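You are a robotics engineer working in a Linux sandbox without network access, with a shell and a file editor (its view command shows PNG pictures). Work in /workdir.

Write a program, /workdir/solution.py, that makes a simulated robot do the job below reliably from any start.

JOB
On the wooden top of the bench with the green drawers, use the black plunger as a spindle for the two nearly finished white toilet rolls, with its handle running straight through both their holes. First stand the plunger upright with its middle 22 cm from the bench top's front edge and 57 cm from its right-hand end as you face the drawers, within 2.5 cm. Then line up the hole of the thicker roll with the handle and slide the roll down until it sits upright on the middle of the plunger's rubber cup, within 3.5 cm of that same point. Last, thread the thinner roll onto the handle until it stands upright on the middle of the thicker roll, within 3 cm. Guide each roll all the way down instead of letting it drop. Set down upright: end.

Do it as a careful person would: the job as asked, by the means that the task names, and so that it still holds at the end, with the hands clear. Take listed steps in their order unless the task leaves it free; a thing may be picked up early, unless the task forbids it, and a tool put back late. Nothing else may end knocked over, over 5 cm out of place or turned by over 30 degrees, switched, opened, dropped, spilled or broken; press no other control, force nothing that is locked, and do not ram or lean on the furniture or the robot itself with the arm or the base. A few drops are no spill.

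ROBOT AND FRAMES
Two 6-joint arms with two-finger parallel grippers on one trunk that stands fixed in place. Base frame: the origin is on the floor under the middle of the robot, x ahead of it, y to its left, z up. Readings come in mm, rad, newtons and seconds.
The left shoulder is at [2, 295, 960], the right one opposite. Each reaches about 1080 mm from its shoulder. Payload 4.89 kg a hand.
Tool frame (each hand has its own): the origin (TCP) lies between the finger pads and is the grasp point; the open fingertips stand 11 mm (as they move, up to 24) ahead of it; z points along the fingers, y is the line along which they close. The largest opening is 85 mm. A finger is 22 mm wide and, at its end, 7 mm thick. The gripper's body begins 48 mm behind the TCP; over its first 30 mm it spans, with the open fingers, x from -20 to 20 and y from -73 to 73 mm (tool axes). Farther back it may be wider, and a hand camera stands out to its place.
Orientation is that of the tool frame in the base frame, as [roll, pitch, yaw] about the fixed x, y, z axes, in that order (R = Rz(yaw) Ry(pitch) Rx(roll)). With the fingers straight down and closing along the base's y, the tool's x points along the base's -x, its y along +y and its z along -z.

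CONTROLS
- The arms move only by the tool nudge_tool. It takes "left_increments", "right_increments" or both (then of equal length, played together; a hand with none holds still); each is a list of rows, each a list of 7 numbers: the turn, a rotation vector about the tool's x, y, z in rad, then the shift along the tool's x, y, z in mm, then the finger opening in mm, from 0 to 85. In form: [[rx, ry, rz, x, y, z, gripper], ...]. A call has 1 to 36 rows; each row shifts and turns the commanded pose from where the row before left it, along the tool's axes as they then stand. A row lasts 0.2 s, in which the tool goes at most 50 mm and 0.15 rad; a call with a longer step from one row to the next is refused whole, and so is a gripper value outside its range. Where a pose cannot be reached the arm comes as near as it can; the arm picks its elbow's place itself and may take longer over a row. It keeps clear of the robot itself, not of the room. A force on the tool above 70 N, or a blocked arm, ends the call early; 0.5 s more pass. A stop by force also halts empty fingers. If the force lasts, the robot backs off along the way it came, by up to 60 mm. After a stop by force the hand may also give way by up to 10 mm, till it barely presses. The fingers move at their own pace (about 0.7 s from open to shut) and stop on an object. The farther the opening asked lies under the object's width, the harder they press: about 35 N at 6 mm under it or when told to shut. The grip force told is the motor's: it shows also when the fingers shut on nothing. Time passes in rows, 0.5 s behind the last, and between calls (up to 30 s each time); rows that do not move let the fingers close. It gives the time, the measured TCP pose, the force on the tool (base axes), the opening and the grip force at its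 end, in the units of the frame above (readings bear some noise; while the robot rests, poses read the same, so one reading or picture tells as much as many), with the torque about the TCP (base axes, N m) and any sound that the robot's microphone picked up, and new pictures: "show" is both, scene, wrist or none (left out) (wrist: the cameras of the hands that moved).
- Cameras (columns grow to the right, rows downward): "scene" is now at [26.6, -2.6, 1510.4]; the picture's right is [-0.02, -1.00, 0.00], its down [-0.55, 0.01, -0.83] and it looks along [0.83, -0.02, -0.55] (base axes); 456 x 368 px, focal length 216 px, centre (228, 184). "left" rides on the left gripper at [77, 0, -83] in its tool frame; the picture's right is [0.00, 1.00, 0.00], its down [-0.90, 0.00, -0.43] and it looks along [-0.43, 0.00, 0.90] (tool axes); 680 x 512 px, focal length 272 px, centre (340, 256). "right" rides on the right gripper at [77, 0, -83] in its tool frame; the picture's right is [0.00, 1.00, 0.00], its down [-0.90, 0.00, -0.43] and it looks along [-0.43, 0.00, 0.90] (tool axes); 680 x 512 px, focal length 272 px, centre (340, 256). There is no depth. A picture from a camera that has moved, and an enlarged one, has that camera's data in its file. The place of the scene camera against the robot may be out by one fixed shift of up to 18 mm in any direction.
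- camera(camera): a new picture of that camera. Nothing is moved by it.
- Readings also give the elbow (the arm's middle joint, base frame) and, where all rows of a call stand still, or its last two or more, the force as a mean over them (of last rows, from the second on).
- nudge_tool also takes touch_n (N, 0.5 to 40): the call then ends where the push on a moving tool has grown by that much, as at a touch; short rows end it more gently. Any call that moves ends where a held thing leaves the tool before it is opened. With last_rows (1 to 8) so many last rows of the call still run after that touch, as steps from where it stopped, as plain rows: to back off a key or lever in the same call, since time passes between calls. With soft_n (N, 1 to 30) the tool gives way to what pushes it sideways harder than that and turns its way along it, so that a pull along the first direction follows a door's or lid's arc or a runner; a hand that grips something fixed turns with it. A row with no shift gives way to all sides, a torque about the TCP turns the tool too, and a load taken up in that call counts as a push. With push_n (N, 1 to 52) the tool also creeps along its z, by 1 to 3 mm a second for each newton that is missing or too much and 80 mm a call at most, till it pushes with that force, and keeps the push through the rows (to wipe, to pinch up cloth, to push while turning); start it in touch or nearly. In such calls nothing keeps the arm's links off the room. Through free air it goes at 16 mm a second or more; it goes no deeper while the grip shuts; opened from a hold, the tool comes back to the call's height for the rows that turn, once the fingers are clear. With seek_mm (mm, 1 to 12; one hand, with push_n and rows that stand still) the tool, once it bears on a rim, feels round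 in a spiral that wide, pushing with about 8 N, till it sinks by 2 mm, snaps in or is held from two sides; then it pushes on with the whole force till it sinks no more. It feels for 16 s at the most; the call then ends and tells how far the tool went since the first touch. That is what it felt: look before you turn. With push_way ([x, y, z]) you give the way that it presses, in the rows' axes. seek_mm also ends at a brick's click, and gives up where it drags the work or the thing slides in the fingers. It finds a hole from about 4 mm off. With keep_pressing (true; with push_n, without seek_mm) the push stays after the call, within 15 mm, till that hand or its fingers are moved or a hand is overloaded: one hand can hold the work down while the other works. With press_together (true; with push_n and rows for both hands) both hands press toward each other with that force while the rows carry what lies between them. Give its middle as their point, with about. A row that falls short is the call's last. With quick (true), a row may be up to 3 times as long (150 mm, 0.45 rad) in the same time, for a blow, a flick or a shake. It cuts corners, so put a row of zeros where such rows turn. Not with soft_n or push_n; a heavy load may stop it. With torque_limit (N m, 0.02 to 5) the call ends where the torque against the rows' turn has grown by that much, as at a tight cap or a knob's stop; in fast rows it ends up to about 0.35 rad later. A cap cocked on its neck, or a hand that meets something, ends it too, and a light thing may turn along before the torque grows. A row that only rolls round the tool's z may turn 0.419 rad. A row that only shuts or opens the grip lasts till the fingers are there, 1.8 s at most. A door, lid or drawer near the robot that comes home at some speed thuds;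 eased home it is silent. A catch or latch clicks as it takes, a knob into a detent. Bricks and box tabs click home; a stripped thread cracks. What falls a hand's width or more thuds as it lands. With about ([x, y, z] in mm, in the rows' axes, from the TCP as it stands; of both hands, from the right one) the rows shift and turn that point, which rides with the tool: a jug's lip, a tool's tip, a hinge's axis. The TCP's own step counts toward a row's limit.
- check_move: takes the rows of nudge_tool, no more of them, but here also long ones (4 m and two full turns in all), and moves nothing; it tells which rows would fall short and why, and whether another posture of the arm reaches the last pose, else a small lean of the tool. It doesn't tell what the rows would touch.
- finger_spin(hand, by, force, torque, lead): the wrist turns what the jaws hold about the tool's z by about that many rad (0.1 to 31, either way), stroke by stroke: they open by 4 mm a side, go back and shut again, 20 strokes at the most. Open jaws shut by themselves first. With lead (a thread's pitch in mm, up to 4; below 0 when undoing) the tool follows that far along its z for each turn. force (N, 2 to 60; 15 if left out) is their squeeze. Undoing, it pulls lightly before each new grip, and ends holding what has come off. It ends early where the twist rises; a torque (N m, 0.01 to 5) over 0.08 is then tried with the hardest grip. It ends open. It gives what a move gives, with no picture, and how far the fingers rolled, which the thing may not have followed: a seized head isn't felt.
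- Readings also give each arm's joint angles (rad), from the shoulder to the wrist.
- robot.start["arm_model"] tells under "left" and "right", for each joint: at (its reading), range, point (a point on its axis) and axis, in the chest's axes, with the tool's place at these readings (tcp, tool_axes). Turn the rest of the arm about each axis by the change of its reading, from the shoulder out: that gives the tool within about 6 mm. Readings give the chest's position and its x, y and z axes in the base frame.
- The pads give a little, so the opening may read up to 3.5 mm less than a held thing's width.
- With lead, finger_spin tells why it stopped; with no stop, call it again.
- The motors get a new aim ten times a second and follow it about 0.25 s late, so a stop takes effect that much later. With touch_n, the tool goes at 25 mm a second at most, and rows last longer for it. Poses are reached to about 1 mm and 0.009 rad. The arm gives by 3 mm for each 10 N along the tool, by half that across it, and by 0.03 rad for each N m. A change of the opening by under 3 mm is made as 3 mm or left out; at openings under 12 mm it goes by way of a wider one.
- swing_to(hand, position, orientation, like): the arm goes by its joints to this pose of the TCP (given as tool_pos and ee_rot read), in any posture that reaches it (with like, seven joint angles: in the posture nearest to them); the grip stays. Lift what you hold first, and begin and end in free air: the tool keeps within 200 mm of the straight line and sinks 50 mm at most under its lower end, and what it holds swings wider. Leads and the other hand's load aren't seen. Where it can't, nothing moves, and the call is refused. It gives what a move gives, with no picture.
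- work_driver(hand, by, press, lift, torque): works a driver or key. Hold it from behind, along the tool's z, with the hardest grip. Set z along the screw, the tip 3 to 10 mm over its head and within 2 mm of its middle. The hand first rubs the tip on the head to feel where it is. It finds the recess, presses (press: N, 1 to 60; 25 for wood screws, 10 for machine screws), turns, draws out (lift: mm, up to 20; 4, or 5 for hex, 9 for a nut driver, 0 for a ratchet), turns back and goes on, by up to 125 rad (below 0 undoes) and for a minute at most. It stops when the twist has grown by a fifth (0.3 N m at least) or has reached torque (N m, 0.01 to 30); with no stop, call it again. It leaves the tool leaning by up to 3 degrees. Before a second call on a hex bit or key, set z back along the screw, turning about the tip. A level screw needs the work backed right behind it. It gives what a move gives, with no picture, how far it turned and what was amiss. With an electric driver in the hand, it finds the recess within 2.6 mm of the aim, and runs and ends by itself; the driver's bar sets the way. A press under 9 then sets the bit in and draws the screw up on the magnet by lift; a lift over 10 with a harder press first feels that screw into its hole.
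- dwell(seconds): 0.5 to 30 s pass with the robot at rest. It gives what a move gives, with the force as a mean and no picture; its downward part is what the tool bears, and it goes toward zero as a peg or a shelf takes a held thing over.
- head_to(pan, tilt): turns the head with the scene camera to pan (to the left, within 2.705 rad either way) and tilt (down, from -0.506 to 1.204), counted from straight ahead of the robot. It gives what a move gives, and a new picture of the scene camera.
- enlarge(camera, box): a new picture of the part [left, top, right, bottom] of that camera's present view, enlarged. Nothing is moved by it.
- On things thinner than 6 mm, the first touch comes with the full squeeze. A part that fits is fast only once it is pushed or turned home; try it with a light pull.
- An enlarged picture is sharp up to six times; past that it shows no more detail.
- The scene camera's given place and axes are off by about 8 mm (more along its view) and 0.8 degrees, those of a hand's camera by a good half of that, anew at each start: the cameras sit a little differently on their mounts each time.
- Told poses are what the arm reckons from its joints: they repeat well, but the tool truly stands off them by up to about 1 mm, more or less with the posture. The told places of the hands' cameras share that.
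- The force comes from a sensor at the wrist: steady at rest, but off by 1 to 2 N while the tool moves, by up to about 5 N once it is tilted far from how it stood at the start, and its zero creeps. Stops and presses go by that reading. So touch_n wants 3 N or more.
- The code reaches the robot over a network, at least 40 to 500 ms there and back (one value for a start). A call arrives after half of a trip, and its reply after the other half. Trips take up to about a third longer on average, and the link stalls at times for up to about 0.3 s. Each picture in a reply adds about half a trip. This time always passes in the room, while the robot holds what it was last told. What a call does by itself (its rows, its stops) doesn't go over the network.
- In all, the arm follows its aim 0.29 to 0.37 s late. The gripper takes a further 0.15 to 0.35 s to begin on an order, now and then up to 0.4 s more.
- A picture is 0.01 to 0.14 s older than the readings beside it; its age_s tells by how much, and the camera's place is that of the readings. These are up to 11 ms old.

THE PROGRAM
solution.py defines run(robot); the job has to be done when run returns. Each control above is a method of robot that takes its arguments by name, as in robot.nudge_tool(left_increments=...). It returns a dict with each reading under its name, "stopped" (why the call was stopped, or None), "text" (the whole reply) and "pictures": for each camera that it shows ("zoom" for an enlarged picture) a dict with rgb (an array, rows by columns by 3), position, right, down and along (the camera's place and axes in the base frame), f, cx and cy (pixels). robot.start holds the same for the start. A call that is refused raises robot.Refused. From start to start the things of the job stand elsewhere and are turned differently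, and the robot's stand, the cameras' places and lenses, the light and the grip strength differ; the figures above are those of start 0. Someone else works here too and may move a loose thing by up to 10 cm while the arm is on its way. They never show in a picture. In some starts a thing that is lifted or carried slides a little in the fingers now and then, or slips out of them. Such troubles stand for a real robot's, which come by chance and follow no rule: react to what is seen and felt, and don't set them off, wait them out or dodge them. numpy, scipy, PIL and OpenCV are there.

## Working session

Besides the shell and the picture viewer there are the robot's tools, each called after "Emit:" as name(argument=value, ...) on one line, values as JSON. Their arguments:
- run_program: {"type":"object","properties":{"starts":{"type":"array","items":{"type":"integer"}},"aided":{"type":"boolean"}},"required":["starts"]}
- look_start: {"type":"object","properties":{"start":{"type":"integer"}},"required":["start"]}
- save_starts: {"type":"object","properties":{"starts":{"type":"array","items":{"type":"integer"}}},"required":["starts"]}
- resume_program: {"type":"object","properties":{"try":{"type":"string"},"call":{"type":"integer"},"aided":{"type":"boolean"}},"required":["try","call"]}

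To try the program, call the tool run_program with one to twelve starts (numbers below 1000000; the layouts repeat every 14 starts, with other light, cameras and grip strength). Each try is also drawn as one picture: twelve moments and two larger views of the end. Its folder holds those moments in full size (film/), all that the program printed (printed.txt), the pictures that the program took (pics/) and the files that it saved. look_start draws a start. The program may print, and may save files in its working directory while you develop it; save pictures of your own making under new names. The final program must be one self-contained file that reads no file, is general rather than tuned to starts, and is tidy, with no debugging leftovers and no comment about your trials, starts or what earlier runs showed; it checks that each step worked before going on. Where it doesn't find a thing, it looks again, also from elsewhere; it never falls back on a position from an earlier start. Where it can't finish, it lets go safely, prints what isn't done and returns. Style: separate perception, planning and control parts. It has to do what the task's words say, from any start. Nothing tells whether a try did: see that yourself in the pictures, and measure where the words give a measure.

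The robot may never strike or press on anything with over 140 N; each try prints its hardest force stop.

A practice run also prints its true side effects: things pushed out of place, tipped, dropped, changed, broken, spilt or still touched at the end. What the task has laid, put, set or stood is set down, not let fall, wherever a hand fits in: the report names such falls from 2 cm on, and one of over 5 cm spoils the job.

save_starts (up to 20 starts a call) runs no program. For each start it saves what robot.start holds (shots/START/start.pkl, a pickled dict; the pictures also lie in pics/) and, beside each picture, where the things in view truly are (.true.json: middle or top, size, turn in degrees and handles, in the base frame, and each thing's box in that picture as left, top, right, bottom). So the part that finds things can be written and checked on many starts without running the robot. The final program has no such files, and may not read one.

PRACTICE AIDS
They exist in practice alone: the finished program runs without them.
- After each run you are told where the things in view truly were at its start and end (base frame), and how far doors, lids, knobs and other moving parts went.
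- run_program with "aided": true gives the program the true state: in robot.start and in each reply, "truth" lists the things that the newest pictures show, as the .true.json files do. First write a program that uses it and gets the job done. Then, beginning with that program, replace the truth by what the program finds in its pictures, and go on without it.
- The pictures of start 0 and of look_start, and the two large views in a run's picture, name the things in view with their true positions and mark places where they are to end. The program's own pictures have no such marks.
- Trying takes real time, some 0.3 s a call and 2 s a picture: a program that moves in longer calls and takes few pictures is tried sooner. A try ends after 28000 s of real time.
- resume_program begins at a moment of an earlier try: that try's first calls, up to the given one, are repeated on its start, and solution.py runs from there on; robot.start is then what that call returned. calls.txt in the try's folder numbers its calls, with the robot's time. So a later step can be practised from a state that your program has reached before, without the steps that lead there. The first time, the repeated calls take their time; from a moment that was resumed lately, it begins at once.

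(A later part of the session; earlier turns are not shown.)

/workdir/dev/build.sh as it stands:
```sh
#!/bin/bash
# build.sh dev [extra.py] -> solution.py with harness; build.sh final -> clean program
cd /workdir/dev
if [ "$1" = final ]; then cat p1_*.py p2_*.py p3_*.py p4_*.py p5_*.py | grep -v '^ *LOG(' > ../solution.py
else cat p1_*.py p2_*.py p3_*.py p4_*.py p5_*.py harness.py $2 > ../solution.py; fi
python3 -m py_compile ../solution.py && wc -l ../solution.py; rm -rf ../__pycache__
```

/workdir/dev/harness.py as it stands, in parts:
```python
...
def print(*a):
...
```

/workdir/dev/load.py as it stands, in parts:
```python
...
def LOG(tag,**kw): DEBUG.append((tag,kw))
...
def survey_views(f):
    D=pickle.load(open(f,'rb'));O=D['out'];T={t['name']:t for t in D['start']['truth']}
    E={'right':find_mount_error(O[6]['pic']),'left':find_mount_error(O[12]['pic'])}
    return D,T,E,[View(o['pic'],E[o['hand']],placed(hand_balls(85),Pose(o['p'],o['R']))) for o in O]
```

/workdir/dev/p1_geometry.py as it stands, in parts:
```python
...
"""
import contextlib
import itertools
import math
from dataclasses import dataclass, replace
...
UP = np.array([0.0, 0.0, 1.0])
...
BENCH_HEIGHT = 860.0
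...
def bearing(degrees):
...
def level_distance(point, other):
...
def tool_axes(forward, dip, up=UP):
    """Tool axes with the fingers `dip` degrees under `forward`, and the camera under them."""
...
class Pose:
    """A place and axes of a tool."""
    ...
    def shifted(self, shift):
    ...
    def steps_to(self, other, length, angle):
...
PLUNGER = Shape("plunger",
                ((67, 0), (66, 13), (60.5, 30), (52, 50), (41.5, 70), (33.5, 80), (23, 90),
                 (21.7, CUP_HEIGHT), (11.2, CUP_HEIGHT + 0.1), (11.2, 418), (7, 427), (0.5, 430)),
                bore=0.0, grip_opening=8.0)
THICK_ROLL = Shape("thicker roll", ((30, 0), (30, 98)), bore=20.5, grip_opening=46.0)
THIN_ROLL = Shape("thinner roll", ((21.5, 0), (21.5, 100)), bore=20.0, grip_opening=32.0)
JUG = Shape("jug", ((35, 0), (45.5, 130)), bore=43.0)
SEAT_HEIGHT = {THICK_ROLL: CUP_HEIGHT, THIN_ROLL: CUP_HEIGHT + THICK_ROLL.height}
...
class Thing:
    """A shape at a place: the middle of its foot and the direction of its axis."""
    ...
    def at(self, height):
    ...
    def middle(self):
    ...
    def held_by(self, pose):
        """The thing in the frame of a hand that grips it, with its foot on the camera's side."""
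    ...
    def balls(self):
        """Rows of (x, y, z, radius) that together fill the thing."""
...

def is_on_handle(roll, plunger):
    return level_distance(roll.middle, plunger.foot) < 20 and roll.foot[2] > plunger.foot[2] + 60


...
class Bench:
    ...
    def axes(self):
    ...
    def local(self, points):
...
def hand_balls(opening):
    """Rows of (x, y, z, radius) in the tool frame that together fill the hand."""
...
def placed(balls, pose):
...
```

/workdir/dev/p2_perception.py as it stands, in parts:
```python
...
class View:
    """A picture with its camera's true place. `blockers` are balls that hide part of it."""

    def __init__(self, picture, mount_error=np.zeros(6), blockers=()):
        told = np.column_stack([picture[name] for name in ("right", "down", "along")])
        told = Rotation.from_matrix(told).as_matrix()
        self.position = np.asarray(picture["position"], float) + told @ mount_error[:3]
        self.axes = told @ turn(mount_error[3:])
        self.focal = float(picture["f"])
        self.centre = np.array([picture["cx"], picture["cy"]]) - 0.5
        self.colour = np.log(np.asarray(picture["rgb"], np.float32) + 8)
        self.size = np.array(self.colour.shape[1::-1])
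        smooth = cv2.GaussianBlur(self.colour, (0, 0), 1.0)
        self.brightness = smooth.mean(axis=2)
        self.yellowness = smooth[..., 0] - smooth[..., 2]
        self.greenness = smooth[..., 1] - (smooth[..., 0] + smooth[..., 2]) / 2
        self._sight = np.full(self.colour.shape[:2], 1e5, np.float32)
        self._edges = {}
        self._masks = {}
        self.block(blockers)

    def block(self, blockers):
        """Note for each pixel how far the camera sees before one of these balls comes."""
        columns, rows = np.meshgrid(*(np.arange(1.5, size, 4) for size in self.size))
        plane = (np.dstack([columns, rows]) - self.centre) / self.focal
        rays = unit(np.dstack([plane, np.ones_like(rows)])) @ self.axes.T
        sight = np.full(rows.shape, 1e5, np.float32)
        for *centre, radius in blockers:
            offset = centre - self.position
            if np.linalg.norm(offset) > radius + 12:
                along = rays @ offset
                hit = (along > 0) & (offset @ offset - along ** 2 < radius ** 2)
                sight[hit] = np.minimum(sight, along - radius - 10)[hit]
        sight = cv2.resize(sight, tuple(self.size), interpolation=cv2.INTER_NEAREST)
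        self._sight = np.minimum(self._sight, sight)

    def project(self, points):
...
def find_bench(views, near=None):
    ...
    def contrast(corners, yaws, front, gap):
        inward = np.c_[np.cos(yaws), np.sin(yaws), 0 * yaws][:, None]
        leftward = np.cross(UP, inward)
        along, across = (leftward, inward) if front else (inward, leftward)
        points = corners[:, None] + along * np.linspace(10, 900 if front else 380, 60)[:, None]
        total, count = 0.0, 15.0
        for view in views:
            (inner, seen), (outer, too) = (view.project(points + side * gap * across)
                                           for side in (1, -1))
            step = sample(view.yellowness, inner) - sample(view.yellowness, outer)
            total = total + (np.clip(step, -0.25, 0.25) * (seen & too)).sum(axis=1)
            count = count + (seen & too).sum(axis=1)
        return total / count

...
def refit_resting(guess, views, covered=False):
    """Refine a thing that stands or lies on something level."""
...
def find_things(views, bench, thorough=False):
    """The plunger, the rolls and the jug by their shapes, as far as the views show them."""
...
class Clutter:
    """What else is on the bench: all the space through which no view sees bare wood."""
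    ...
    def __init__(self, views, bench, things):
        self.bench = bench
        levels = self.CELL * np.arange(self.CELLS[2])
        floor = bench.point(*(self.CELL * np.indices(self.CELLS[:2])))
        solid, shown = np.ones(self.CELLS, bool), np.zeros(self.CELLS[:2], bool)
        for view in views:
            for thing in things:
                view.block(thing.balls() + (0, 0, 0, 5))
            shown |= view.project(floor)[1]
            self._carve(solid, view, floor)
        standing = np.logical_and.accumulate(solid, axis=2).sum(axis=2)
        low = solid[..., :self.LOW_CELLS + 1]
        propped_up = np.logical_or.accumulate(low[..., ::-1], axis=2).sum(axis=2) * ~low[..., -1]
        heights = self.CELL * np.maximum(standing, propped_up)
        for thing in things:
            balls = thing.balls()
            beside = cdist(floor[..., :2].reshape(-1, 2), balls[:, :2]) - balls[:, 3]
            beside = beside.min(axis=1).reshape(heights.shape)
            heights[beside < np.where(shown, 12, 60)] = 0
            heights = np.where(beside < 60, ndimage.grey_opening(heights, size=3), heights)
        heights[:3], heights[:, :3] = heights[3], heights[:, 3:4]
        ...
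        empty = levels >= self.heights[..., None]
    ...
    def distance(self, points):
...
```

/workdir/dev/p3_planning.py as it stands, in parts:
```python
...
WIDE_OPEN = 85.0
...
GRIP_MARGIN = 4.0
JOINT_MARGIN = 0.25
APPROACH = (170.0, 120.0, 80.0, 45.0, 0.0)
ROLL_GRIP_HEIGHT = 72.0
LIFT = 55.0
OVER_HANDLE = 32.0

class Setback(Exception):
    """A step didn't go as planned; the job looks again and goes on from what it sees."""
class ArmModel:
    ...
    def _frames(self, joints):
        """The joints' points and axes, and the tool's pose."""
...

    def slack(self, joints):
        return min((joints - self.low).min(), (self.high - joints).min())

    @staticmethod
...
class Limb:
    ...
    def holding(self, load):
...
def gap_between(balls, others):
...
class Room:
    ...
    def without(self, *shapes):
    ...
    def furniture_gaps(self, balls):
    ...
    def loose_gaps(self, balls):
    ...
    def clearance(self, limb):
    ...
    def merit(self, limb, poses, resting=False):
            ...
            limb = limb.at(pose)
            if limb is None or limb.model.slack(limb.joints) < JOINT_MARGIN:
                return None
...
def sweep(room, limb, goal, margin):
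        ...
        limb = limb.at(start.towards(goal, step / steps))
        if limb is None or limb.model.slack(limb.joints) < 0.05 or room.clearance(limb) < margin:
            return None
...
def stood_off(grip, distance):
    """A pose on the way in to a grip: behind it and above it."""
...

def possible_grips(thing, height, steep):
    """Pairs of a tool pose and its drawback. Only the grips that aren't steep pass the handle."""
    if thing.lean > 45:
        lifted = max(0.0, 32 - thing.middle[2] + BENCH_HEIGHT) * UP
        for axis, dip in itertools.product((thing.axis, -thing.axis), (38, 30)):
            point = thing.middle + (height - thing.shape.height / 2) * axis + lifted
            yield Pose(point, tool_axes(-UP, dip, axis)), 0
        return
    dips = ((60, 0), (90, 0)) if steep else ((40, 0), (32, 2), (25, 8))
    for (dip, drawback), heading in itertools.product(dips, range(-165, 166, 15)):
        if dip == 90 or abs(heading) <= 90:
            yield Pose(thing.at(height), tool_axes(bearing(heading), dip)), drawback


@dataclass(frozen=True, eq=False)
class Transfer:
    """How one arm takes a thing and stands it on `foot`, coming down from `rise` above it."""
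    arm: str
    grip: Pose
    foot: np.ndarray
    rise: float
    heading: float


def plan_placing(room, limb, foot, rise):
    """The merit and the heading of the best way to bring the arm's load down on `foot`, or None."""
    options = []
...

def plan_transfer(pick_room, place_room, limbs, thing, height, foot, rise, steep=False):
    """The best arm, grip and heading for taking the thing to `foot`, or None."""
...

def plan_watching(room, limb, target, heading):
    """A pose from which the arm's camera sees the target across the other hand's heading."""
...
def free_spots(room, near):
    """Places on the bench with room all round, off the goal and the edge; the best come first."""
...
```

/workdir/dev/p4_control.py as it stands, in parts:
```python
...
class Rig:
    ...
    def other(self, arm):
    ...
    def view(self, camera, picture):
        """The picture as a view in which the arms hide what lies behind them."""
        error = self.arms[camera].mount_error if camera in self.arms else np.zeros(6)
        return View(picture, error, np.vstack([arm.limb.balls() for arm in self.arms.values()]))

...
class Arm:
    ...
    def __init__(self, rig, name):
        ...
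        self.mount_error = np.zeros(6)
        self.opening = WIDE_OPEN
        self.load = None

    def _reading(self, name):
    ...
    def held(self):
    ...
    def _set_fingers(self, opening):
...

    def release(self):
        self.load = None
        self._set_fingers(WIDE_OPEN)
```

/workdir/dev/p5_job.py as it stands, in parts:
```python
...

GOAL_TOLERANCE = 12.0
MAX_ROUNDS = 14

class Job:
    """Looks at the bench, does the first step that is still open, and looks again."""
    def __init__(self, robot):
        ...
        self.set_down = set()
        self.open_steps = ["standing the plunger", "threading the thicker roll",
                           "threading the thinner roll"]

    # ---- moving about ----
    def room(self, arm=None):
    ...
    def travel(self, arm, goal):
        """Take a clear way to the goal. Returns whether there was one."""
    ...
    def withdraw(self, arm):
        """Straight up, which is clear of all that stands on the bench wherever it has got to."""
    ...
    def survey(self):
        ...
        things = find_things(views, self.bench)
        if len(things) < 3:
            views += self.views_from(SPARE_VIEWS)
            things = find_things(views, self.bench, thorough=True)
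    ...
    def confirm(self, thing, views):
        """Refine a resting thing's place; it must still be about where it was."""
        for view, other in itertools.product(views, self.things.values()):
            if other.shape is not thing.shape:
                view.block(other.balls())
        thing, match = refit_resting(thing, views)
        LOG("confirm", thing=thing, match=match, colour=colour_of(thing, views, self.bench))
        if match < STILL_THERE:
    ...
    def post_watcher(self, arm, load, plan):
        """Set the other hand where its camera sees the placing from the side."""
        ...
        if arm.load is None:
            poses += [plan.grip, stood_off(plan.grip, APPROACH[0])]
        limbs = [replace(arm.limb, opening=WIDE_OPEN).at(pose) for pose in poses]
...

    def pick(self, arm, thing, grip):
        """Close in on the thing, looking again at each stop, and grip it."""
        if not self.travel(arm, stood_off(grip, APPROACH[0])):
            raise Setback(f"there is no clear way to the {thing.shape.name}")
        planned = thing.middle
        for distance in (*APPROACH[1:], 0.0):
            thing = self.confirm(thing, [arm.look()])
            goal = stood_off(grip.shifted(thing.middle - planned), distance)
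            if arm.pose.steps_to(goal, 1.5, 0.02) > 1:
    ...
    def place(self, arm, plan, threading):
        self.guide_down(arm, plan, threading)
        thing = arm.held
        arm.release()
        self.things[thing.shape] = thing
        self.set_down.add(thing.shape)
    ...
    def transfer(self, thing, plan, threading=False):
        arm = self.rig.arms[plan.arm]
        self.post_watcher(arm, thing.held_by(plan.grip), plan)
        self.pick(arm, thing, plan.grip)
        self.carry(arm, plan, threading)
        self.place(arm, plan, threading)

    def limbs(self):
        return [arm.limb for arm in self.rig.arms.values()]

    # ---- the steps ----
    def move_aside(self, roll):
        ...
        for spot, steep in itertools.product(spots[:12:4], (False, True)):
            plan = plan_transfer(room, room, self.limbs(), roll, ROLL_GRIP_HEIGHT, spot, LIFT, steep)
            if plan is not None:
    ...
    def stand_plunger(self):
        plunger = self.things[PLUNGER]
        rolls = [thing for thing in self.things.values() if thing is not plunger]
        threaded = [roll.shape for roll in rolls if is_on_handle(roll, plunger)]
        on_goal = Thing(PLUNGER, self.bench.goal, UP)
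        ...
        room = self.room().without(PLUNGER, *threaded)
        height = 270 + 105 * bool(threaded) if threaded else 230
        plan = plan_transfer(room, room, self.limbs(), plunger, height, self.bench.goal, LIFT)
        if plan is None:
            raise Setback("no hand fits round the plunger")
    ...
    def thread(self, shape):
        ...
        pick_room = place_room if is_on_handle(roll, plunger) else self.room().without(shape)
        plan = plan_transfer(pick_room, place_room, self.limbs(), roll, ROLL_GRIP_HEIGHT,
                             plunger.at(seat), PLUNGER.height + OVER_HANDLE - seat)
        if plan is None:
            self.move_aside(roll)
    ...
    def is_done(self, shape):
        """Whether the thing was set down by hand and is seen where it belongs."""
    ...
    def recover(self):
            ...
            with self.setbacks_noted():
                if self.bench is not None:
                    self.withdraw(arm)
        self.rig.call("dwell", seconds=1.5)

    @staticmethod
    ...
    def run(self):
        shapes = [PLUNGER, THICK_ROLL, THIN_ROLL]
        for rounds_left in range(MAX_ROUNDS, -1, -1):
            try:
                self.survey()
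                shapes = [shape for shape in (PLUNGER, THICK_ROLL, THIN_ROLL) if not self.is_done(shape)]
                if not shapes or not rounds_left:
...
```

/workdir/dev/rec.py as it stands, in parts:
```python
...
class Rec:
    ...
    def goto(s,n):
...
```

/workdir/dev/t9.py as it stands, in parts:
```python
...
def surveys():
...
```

View /workdir/pics/m.png

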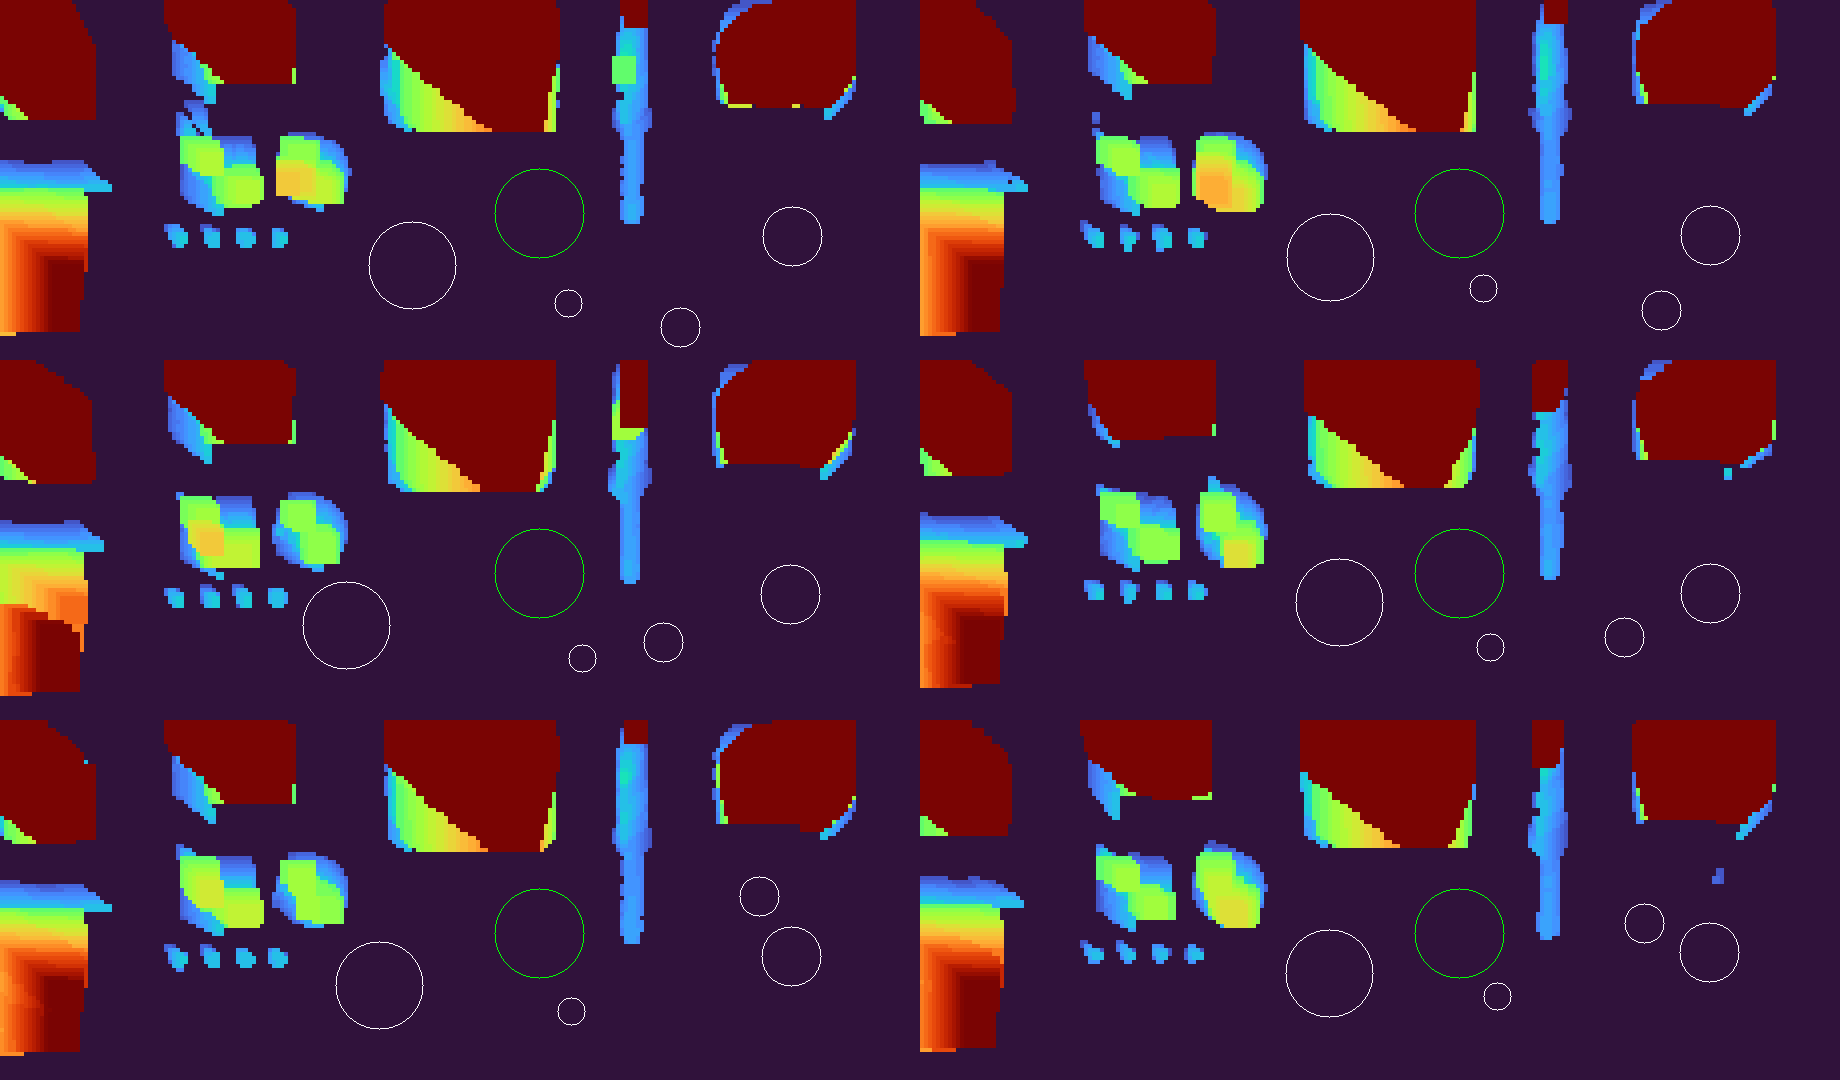

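```bash
cd /workdir/dev; python3 - <<'E'
def sub(f,pairs):
    s=open(f).read()
    for a,b in pairs:
        assert s.count(a)==1,(f,a,s.count(a))
        s=s.replace(a,b)
    open(f,'w').write(s)
sub('p1_geometry.py',[("import contextlib\n","import contextlib\nimport copy\n")])
sub('p2_perception.py',[
('''    """A picture with its camera's true place. `blockers` are balls that hide part of it."""

    def __init__(self, picture, mount_error=np.zeros(6), blockers=()):''','''    """A picture with its camera's true place."""

    def __init__(self, picture, mount_error):'''),
('''        self._masks = {}
        self.block(blockers)

    def block(self, blockers):
        """Note for each pixel how far the camera sees before one of these balls comes."""
''','''        self._masks = {}

    def blocked_by(self, balls):
        """The same view, in which what lies behind these balls counts as hidden."""
'''),
("in blockers:\n","in balls:\n"),
('''        sight = cv2.resize(sight, tuple(self.size), interpolation=cv2.INTER_NEAREST)
        self._sight = np.minimum(self._sight, sight)
''','''        view = copy.copy(self)
        view._sight = np.minimum(
            self._sight, cv2.resize(sight, tuple(self.size), interpolation=cv2.INTER_NEAREST))
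        return view
'''),
('''            for thing in things:
                view.block(thing.balls() + (0, 0, 0, 5))
''','''            view = view.blocked_by(balls_of(things) + (0, 0, 0, 5))
'''),
])
sub('p1_geometry.py',[('''def is_on_handle(''','''def balls_of(things):
    return np.vstack([np.empty((0, 4)), *(thing.balls() for thing in things)])


def is_on_handle(''')])
sub('p4_control.py',[
("        return View(picture, error, np.vstack([arm.limb.balls() for arm in self.arms.values()]))",
 "        return View(picture, error).blocked_by(\n            np.vstack([arm.limb.balls() for arm in self.arms.values()]))"),
("        self.opening = WIDE_OPEN\n        self.load = None\n","        self.opening = self.spread = WIDE_OPEN\n        self.load = None\n"),
('''    def release(self):
        self.load = None
        self._set_fingers(WIDE_OPEN)
''','''    def release(self, spread=None):
        """Open the fingers to the spread, or else as far as they were open before the grip."""
        self.load, self.spread = None, spread or self.spread
        if self.opening != self.spread:
            self._set_fingers(self.spread)
'''),
])
sub('p3_planning.py',[
("JOINT_MARGIN = 0.25\n",""),
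('''    def slack(self, joints):
        return min((joints - self.low).min(), (self.high - joints).min())
''','''    def has_play(self, joints, angle, distance):
        """Whether the joints keep the angle from their limits, and the hand the distance from the arm."""
        points, _, tool = self._frames(joints)
        forearm = np.c_[np.vstack([np.linspace(points[2], points[3], 12), points[4]]), np.full(13, 46)]
        hand = hand_balls(WIDE_OPEN)
        return (min((joints - self.low).min(), (self.high - joints).min()) > angle
                and gap_between(placed(hand[hand[:, 2] > -125], tool), forearm) > distance)
'''),
("if limb is None or limb.model.slack(limb.joints) < JOINT_MARGIN:","if limb is None or not limb.model.has_play(limb.joints, 0.25, 44):"),
("        if limb is None or limb.model.slack(limb.joints) < 0.05 or room.clearance(limb) < margin:","        if not (limb and limb.model.has_play(limb.joints, 0.05, 38) and room.clearance(limb) >= margin):"),
])
s=open('p3_planning.py').read()
a=s.index('def possible_grips('); b=s.index('def plan_placing(')
s=s[:a]+'''def possible_grips(thing, height, steep):
    """Pairs of a tool pose and its drawback. Only the grips that aren't steep pass the handle."""
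    if thing.lean > 45:
        lifted = max(0.0, 32 - thing.middle[2] + BENCH_HEIGHT) * UP
        for axis, dip, extra in itertools.product((thing.axis, -thing.axis), (38, 24, 10), (0, 12)):
            point = thing.middle + (height + extra - thing.shape.height / 2) * axis + lifted
            yield Pose(point, tool_axes(-UP, dip, axis)), extra / 2
        return
    dips = ((55, 0), (70, 0), (90, 0)) if steep else ((40, 0), (32, 2), (25, 8))
    for (dip, drawback), heading in itertools.product(dips, range(-165, 181, 15)):
        if dip >= 70 or abs(heading) <= 90:
            yield Pose(thing.at(height + 8 * steep), tool_axes(bearing(heading), dip)), drawback


@dataclass(frozen=True, eq=False)
class Transfer:
    """How one arm takes a thing and stands it on `foot`, coming down from `rise` above it."""
    arm: str
    grip: Pose
    spread: float
    foot: np.ndarray
    rise: float
    heading: float


'''+s[b:]
a=s.index('def plan_transfer('); b=s.index('def plan_watching(')
s=s[:a]+'''def plan_transfer(pick_room, place_room, limbs, thing, grips, foot, rise):
    """The best arm, grip and heading for taking the thing to `foot`, or None."""
    options, placings = [], {}
    spreads = {WIDE_OPEN: 0, 2 * thing.shape.radius + 14: 10} if thing.shape.bore else {WIDE_OPEN: 0}
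    for limb, (grip, drawback), spread in itertools.product(limbs, grips, spreads):
        poses = [stood_off(grip, distance) for distance in APPROACH[::-1]] + [grip.shifted(LIFT * UP)]
        merit = pick_room.merit(replace(limb, opening=spread), poses)
        if merit is None:
            continue
        load = thing.held_by(grip)
        key = limb.name, tuple(np.round(load.foot))
        if key not in placings:
            placings[key] = plan_placing(place_room, limb.holding(load), foot, rise)
        if placings[key] is not None:
            placing, heading = placings[key]
            drawback += spreads[spread] + 0.04 * abs(grip.position[1] - limb.model.points[0, 1])
            options.append((merit + placing - drawback,
                            Transfer(limb.name, grip, spread, foot, rise, heading)))
    return max(options, key=lambda option: option[0])[1] if options else None


'''+s[b:]
open('p3_planning.py','w').write(s)
sub('p5_job.py',[
('''        self.open_steps = ["standing the plunger", "threading the thicker roll",
                           "threading the thinner roll"]
''','''        self.tried_grips = []
'''),
('''        for view, other in itertools.product(views, self.things.values()):
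            if other.shape is not thing.shape:
                view.block(other.balls())
        thing, match = refit_resting(thing, views)
''','''        others = balls_of(other for other in self.things.values() if other.shape is not thing.shape)
        thing, match = refit_resting(thing, [view.blocked_by(others) for view in views])
'''),
('''            for view in views:
                view.block(held.balls())
            self.confirm(self.things[PLUNGER], views)
''','''            self.confirm(self.things[PLUNGER], [view.blocked_by(held.balls()) for view in views])
'''),
("        if len(things) < 3:\n","        if any(shape not in things for shape in STEPS):\n"),
("GOAL_TOLERANCE = 12.0\n","STEPS = (PLUNGER, THICK_ROLL, THIN_ROLL)\nGOAL_TOLERANCE = 12.0\n"),
('''    def pick(self, arm, thing, grip):
        """Close in on the thing, looking again at each stop, and grip it."""
        if not self.travel(arm, stood_off(grip, APPROACH[0])):
            raise Setback(f"there is no clear way to the {thing.shape.name}")
''','''    def pick(self, arm, thing, plan):
        """Close in on the thing, looking again at each stop, and grip it."""
        if not self.travel(arm, stood_off(plan.grip, APPROACH[0])):
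            raise Setback(f"there is no clear way to the {thing.shape.name}")
        arm.release(plan.spread)
'''),
("goal = stood_off(grip.shifted(thing.middle - planned), distance)","goal = stood_off(plan.grip.shifted(thing.middle - planned), distance)"),
('''        thing = arm.held
        arm.release()
''','''        thing = arm.held
        arm.release(WIDE_OPEN)
'''),
('''        self.post_watcher(arm, thing.held_by(plan.grip), plan)
        self.pick(arm, thing, plan.grip)
''','''        self.tried_grips.append(plan.grip)
        self.post_watcher(arm, thing.held_by(plan.grip), plan)
        self.pick(arm, thing, plan)
'''),
('''    def limbs(self):
        return [arm.limb for arm in self.rig.arms.values()]
''','''    def plan(self, pick_room, place_room, thing, height, foot, rise, steep=False):
        """Plan a transfer. Each earlier try of a grip counts against it."""
        grips = [(grip, drawback + 25 * sum(grip.steps_to(tried, 15, 0.1) == 1
                                            for tried in self.tried_grips))
                 for grip, drawback in possible_grips(thing, height, steep)]
        limbs = [arm.limb for arm in self.rig.arms.values()]
        plan = plan_transfer(pick_room, place_room, limbs, thing, grips, foot, rise)
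        LOG("plan", plan=plan and (plan.arm, np.round(plan.grip.position), np.round(plan.grip.axes[:, 2], 2), plan.spread, plan.heading))
        return plan
'''),
("plan = plan_transfer(room, room, self.limbs(), roll, ROLL_GRIP_HEIGHT, spot, LIFT, steep)","plan = self.plan(room, room, roll, ROLL_GRIP_HEIGHT, spot, LIFT, steep)"),
("        rolls = [thing for thing in self.things.values() if thing is not plunger]\n","        rolls = [self.things[shape] for shape in SEAT_HEIGHT if shape in self.things]\n"),
('''        height = 270 + 105 * bool(threaded) if threaded else 230
        plan = plan_transfer(room, room, self.limbs(), plunger, height, self.bench.goal, LIFT)
''','''        bare_from = max((SEAT_HEIGHT[shape] + shape.height for shape in threaded), default=0)
        plan = self.plan(room, room, plunger, max(HANDLE_GRIP_HEIGHT, bare_from + 65),
                         self.bench.goal, LIFT)
'''),
('''        plan = plan_transfer(pick_room, place_room, self.limbs(), roll, ROLL_GRIP_HEIGHT,
                             plunger.at(seat), PLUNGER.height + OVER_HANDLE - seat)
''','''        plan = self.plan(pick_room, place_room, roll, ROLL_GRIP_HEIGHT,
                         plunger.at(seat), PLUNGER.height + OVER_HANDLE - seat)
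'''),
('''                if self.bench is not None:
                    self.withdraw(arm)
''','''                if self.bench is not None:
                    self.withdraw(arm)
                arm.release(WIDE_OPEN)
'''),
('''        shapes = [PLUNGER, THICK_ROLL, THIN_ROLL]
''','''        shapes = STEPS
'''),
("[shape for shape in (PLUNGER, THICK_ROLL, THIN_ROLL) if not self.is_done(shape)]","[shape for shape in STEPS if not self.is_done(shape)]"),
])
sub('p3_planning.py',[("ROLL_GRIP_HEIGHT = 72.0\n","ROLL_GRIP_HEIGHT = 72.0\nHANDLE_GRIP_HEIGHT = 230.0\n")])
E
sed -i "s/View(o\['pic'\],E\[o\['hand'\]\],placed(hand_balls(85),Pose(o\['p'\],o\['R'\])))/View(o['pic'],E[o['hand']]).blocked_by(placed(hand_balls(85),Pose(o['p'],o['R'])))/" load.py
cat > t4.py <<'E'
from t9 import *
def job_of(r,vs):
    class FR: start=r.R['start']; Refused=Exception
    job=Job(FR); job.bench=b=r.bench
    r.goto(list(r.files)[7]+2); job.rig.readings=r.rig.readings
    job.things=find_things(vs,b); job.clutter=Clutter(vs,b,job.things.values()); return job
def desc(p):
    if not p: return None
    z=p.grip.axes[:,2]; x=-p.grip.axes[:,0]+z
    return (p.arm,'head',round(math.degrees(math.atan2(x[1],x[0]))),'dip',round(math.degrees(math.asin(min(1,-z[2])))),'spread',p.spread,'place',p.heading)
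def try_roll(job,sh):
    b=job.bench; seat=SEAT_HEIGHT[sh]; room=job.room().without(sh); roll=job.things[sh]
    p=job.plan(room,job.room().without(PLUNGER,THICK_ROLL,sh),roll,72,b.goal+seat*UP,462-seat)
    if p: return 'direct',p
    sp=[q for q in free_spots(room,roll.middle) if level_distance(q,roll.middle)>70]
    for spot,steep in itertools.product(sp[:12:4],(False,True)):
        p=job.plan(room,room,roll,72,spot,LIFT,steep)
        if p: return 'aside%d %s'%(steep,b.local(spot)[:2]),p
    return 'NONE',None
if __name__=='__main__':
  for d,r,vs in surveys():
    job=job_of(r,vs); b=job.bench; print(d[-10:],b.corner)
    t=time.time();room=job.room().without(PLUNGER);print('  plunger',desc(job.plan(room,room,job.things[PLUNGER],230,b.goal,LIFT)),round(time.time()-t,1))
    job.things[PLUNGER]=Thing(PLUNGER,b.goal,UP)
    for sh in (THICK_ROLL,THIN_ROLL):
        t=time.time(); how,p=try_roll(job,sh); print('  ',sh.name,b.local(job.things[sh].foot)[:2],how,desc(p),round(time.time()-t,1))
        job.things[sh]=Thing(sh,b.goal+SEAT_HEIGHT[sh]*UP,UP)
E
python3 t4.py; nproc
```

```text
010_start0 [ 576.15 -569.06  860.  ]
  plunger ('left', 'head', 0, 'dip', 40, 'spread', 85.0, 'place', -15) 1.2
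   thicker roll [127.5 307. ] direct ('right', 'head', 0, 'dip', 40, 'spread', 85.0, 'place', 15) 1.2
   thinner roll [ 84.71 530.  ] direct ('right', 'head', 15, 'dip', 40, 'spread', 85.0, 'place', 15) 1.3
011_start1 [ 578.98 -568.49  860.  ]
  plunger ('left', 'head', -15, 'dip', 40, 'spread', 85.0, 'place', -15) 1.2
   thicker roll [ 45.3 356.6] direct ('right', 'head', 0, 'dip', 40, 'spread', 85.0, 'place', 15) 1.2
   thinner roll [ 81.5  523.51] direct ('right', 'head', 15, 'dip', 40, 'spread', 85.0, 'place', 15) 1.3
011_start2 [ 576.12 -570.57  860.  ]
  plunger ('left', 'head', -15, 'dip', 40, 'spread', 85.0, 'place', -15) 1.2
   thicker roll [ 71.01 265.01] direct ('right', 'head', 0, 'dip', 40, 'spread', 85.0, 'place', 15) 1.2
   thinner roll [104.   531.99] direct ('right', 'head', 15, 'dip', 40, 'spread', 85.0, 'place', 15) 1.2
011_start3 [ 575.46 -570.53  860.  ]
  plunger ('left', 'head', 0, 'dip', 40, 'spread', 85.0, 'place', -15) 1.2
   thicker roll [112.72 381.3 ] direct ('right', 'head', 15, 'dip', 40, 'spread', 85.0, 'place', 15) 1.1
   thinner roll [ 89.51 502.79] direct ('right', 'head', 15, 'dip', 40, 'spread', 85.0, 'place', 15) 1.2
011_start4 [ 624.09 -572.84  860.  ]
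  plunger ('left', 'head', -15, 'dip', 40, 'spread', 85.0, 'place', -15) 1.2
   thicker roll [121.3 320. ] direct ('right', 'head', 0, 'dip', 32, 'spread', 85.0, 'place', 15) 1.1
   thinner roll [105.99 522.  ] direct ('right', 'head', 15, 'dip', 32, 'spread', 85.0, 'place', 15) 1.2
011_start5 [ 579.1  -519.77  860.  ]
  plunger ('left', 'head', 0, 'dip', 40, 'spread', 85.0, 'place', -15) 1.2
   thicker roll [272.2 238. ] NONE None 3.8
   thinner roll [ 99.7 520.2] direct ('left', 'head', -30, 'dip', 40, 'spread', 85.0, 'place', -15) 1.3
011_start8 [ 624.59 -572.6   860.  ]
  plunger ('left', 'head', 0, 'dip', 40, 'spread', 85.0, 'place', -15) 1.2
   thicker roll [232.3 290. ] direct ('right', 'head', -60, 'dip', 40, 'spread', 85.0, 'place', 30) 0.7
   thinner roll [121.7 510.6] direct ('right', 'head', 15, 'dip', 32, 'spread', 85.0, 'place', 15) 1.1
2
```

```bash
cd /workdir/dev; cat > t13.py <<'E'
from t4 import *
r=Rec('011_start5'); vs=[r.view(n) for n in list(r.files)[2:8]]; job=job_of(r,vs); b=job.bench
job.things[PLUNGER]=Thing(PLUNGER,b.goal,UP)
room=job.room().without(THICK_ROLL); roll=job.things[THICK_ROLL]
def why(limb,grip,spread):
    out=[]
    for pose in [stood_off(grip,d) for d in APPROACH[::-1]]:
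        L=replace(limb,opening=spread).at(pose)
        if L is None: out.append('R'); continue
        if not L.model.has_play(L.joints,.25,44): out.append('P'); continue
        B=L.balls(); f=room.furniture_gaps(B).min(); c=(room.clutter.distance(B[:,:3])-B[:,3]).min(); j=(job.things[JUG].distance(B[:,:3])-B[:,3]).min()
        out.append(''.join(k+str(int(v)) for k,v in (('f',f),('c',c),('j',j)) if v<4) or 'ok')
    return ' '.join(out)
L=job.rig.arms['right'].limb
for dip in (40,55,70,90):
    for h in range(-105,91,15):
        g=Pose(roll.at(80),tool_axes(bearing(h),dip)); print(dip,h,why(L,g,74))
E
python3 t13.py
```

```text
40 -105 R R R R R
40 -90 P P P R R
40 -75 P P P P P
40 -60 j-6 ok ok ok ok
40 -45 j-14 j-7 ok ok ok
40 -30 j-14 j-8 j3 ok ok
40 -15 j-19 j-8 j3 ok ok
40 0 j-23 j-5 ok ok ok
40 15 j-23 j-10 ok ok ok
40 30 j-22 j-17 ok ok ok
40 45 j-23 j-5 ok ok ok
40 60 j-23 j-7 ok ok f-1
40 75 j-15 j-8 j3 f-7 f-27
40 90 j-14 j-8 f-3 f-20 f-41
55 -105 ok P R R R
55 -90 ok ok ok ok R
55 -75 j2 ok ok ok ok
55 -60 j-10 ok ok ok ok
55 -45 j-12 j-1 ok ok ok
55 -30 j-12 j-1 ok ok ok
55 -15 j-11 j0 ok ok ok
55 0 j-8 ok ok ok ok
55 15 j-22 ok ok ok ok
55 30 j-22 ok ok ok ok
55 45 j-22 ok ok ok ok
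55 60 j-8 ok ok ok ok
55 75 j-11 j-1 ok ok ok
55 90 j-12 j-1 ok ok f-10
70 -105 ok ok ok R R
70 -90 ok ok ok f-3 P
70 -75 j-2 ok ok ok ok
70 -60 j-11 ok ok ok ok
70 -45 j-11 j3 ok ok ok
70 -30 j-11 ok ok ok ok
70 -15 j-3 ok ok ok ok
70 0 j-4 ok ok ok ok
70 15 j-6 ok ok ok ok
70 30 j-6 ok ok ok ok
70 45 j-6 ok ok ok ok
70 60 j-1 ok ok ok ok
70 75 j-6 ok ok ok ok
70 90 j-11 j3 ok f-2 f-22
90 -105 ok ok ok f-16 f-23
90 -90 j0 ok ok f-17 f-22
90 -75 j-10 ok ok f-16 f-23
90 -60 j-12 ok ok f-17 f-23
90 -45 j-8 ok ok f-17 f-23
90 -30 j2 ok ok f-17 f-22
90 -15 ok ok ok f-16 f-23
90 0 ok ok ok f-17 f-23
90 15 ok ok ok f-16 f-23
90 30 ok ok ok f-16 f-23
90 45 ok ok ok f-16 f-23
90 60 ok ok ok f-16 f-22
90 75 ok ok ok f-16 f-22
90 90 j0 ok ok f-16 f-22
```

```bash
cd /workdir/dev; cat > sub.py <<'E'
def sub(f,pairs):
    s=open(f).read()
    for a,b in pairs:
        assert s.count(a)==1,(f,a,s.count(a))
        s=s.replace(a,b)
    open(f,'w').write(s)
def between(f,start,end,new):
    s=open(f).read(); a=s.index(start); b=s.index(end,a) if end else len(s)
    open(f,'w').write(s[:a]+new+s[b:])
E
python3 - <<'E'
from sub import *
sub('p3_planning.py',[
("    grip: Pose\n    spread: float\n","    grip: Pose\n    spread: float\n    approach: tuple\n"),
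("((55, 0), (70, 0), (90, 0))","((55, 0), (68, 0), (80, 0), (90, 0))"),
("if dip >= 70 or","if dip >= 80 or"),
])
between('p3_planning.py','def plan_transfer(','def plan_watching(','''def plan_picking(room, limb, thing, grip):
    """The merit, the fingers' spread and the stops of the best way in to the grip, or None."""
    spreads = [WIDE_OPEN, 2 * thing.shape.radius + 14] if thing.shape.bore else [WIDE_OPEN]
    options = []
    for spread, approach in itertools.product(spreads, (APPROACH, APPROACH[2:])):
        poses = [stood_off(grip, distance) for distance in approach[::-1]] + [grip.shifted(LIFT * UP)]
        merit = room.merit(replace(limb, opening=spread), poses)
        if merit is not None:
            options.append((merit - 10 * (spread < WIDE_OPEN) - 25 * (approach != APPROACH),
                            spread, approach))
    return max(options, default=None)


def plan_transfer(pick_room, place_room, limbs, thing, grips, foot, rise):
    """The best arm, grip and heading for taking the thing to `foot`, or None."""
    options, placings = [], {}
    for limb, (grip, drawback) in itertools.product(limbs, grips):
        picking = limb.at(grip) and plan_picking(pick_room, limb.at(grip), thing, grip)
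        if picking is None:
            continue
        load = thing.held_by(grip)
        key = limb.name, tuple(np.round(load.foot))
        if key not in placings:
            placings[key] = plan_placing(place_room, limb.holding(load), foot, rise)
        if placings[key] is not None:
            (merit, spread, approach), (placing, heading) = picking, placings[key]
            drawback += 0.04 * abs(grip.position[1] - limb.model.points[0, 1])
            options.append((merit + placing - drawback,
                            Transfer(limb.name, grip, spread, approach, foot, rise, heading)))
    return max(options, key=lambda option: option[0])[1] if options else None


''')
sub('p5_job.py',[
("            poses += [plan.grip, stood_off(plan.grip, APPROACH[0])]","            poses += [plan.grip, stood_off(plan.grip, plan.approach[0])]"),
("self.travel(arm, stood_off(plan.grip, APPROACH[0]))","self.travel(arm, stood_off(plan.grip, plan.approach[0]))"),
("for distance in (*APPROACH[1:], 0.0):","for distance in (*plan.approach[1:], 0.0):"),
])
E
cat > t14.py <<'E'
from t4 import *
# feasibility map of the thick roll, standing; argv: run
r=Rec(sys.argv[1]); vs=[r.view(n) for n in list(r.files)[2:8]]; job=job_of(r,vs); b=job.bench
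job.things[PLUNGER]=Thing(PLUNGER,b.goal,UP); job.things[THIN_ROLL]=Thing(THIN_ROLL,b.point(100,520),UP)
ends=range(460,59,-40); print('    ',*['%4d'%e for e in ends])
for f in range(340,20,-40):
    row=[]
    for e in ends:
        th=Thing(THICK_ROLL,b.point(f,e),UP); job.things[THICK_ROLL]=th
        if job.room().without(THICK_ROLL).loose_gaps(th.balls()).min()<10: row.append('   .'); continue
        how,p=try_roll(job,THICK_ROLL); row.append('   X' if not p else ' %s%d'%(how[0],desc(p)[4]))
    print('%4d'%f,*row,flush=True)
E
(timeout 560 python3 t14.py 011_start5 > /tmp/a5.txt &  timeout 560 python3 t14.py 011_start8 > /tmp/a8.txt; wait); cat /tmp/a5.txt /tmp/a8.txt
```

```text
      460  420  380  340  300  260  220  180  140  100   60
 340    .    .    .  a68  d40  a68  a68    .    .    .  d40
 300    .    .    .  d32  d40  d40  a80  a80  a80  d40  d40
 260    .    .    .  d32  d40  d40  a80    .  a80  a80  d40
 220    .    .    .  d40  d40    .    .    .    .  a90  d32
 180    .    .  d40  d32  d40    .    .    .    .  a80  d32
 140  d40  d40  d32  d32  d40  d40    .    .    .  d40  d40
 100    .  d40  d32  d32  d32  d40  d40  d32  d40  d32  d32
  60  d32  d32  d32  d32  d32  d32  d32  d32  d32  d32  d32
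      460  420  380  340  300  260  220  180  140  100   60
 340    .    .    .  d32  d32  d32  a68    .    .  d32  d32
 300    .    .    .  d32  d32  d40    .    .    .  d40  d40
 260    .    .    .  d40  d32  d40    .    .  a80  a80  d40
 220    .    .    .  d32  d40    .    .    .    .  a90  d32
 180    .    .  d32  d32  d40    .    .    .    .  a80  d32
 140  d40  d32  d32  d32  d32  d40    .    .    .  d32  d32
 100    .  d32  d32  d32  d32  d32  d32  d32  d32  d32  d32
  60  d32  d32  d32  d32  d32  d32  d32  d32  d32  d32  d32
```

```bash
cd /workdir/dev; cat > t15.py <<'E'
from t4 import *
r=Rec(sys.argv[1]); vs=[r.view(n) for n in list(r.files)[2:8]]; job=job_of(r,vs); b=job.bench
sh={'thin':THIN_ROLL,'thick':THICK_ROLL}[sys.argv[2]]
job.things[PLUNGER]=Thing(PLUNGER,b.goal,UP)
if sh is THIN_ROLL: job.things[THICK_ROLL]=Thing(THICK_ROLL,b.goal+116*UP,UP)
rng=np.random.default_rng(0); res=[]
while len(res)<110:
    f,e,a=rng.uniform(25,340),rng.uniform(30,950),rng.uniform(0,180)
    th=Thing(sh,b.point(f,e,sh.radius)-50*bearing(a),bearing(a)); job.things[sh]=th
    g=job.room().without(sh).loose_gaps(th.balls()).min()
    if g<-3: continue
    how,p=try_roll(job,sh); res.append((g,f,e,a,how[:6]))
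res.sort(); print(sys.argv[1:],[sum(x[4][0]==k for x in res) for k in 'daN'])
print([(round(x[0]),round(x[1]),round(x[2]),round(x[3]),x[4]) for x in res if x[4]!='direct']); print(np.round([x[0] for x in res if x[4]=='direct'][:15]))
E
(timeout 560 python3 t15.py 011_start5 thin > /tmp/a5.txt &  timeout 560 python3 t15.py 011_start8 thick > /tmp/a8.txt; wait); cat /tmp/a5.txt /tmp/a8.txt
```

```text
['011_start5', 'thin'] [92, 0, 18]
[(-2, 302, 777, 120, 'NONE'), (-2, 238, 364, 59, 'NONE'), (3, 170, 497, 142, 'NONE'), (7, 219, 383, 179, 'NONE'), (7, 280, 480, 178, 'NONE'), (7, 251, 476, 180, 'NONE'), (8, 178, 848, 168, 'NONE'), (16, 309, 344, 43, 'NONE'), (18, 338, 321, 33, 'NONE'), (18, 293, 786, 70, 'NONE'), (19, 190, 112, 177, 'NONE'), (21, 276, 242, 9, 'NONE'), (24, 322, 213, 92, 'NONE'), (26, 153, 867, 8, 'NONE'), (26, 305, 238, 22, 'NONE'), (35, 296, 257, 25, 'NONE'), (42, 106, 97, 3, 'NONE'), (43, 247, 785, 177, 'NONE')]
[-2. -2. -1.  3.  4.  5.  5.  6. 10. 13. 14. 15. 15. 15. 17.]
['011_start8', 'thick'] [89, 0, 21]
[(-2, 280, 480, 178, 'NONE'), (-1, 137, 235, 51, 'NONE'), (0, 303, 500, 62, 'NONE'), (2, 238, 364, 59, 'NONE'), (4, 219, 383, 179, 'NONE'), (5, 178, 848, 168, 'NONE'), (6, 230, 259, 168, 'NONE'), (7, 249, 807, 122, 'NONE'), (9, 338, 321, 33, 'NONE'), (10, 236, 687, 30, 'NONE'), (11, 276, 242, 9, 'NONE'), (12, 305, 238, 22, 'NONE'), (13, 190, 112, 177, 'NONE'), (18, 293, 786, 70, 'NONE'), (21, 309, 344, 43, 'NONE'), (23, 212, 695, 27, 'NONE'), (28, 254, 106, 63, 'NONE'), (31, 296, 257, 25, 'NONE'), (40, 244, 332, 32, 'NONE'), (40, 106, 97, 3, 'NONE'), (42, 247, 785, 177, 'NONE')]
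[-2. -1. -0.  3.  4.  5.  8.  9. 12. 13. 13. 14. 15. 16. 16.]
```

```bash
cd /workdir/dev
./build.sh dev
```

```text
1554 ../solution.py
```

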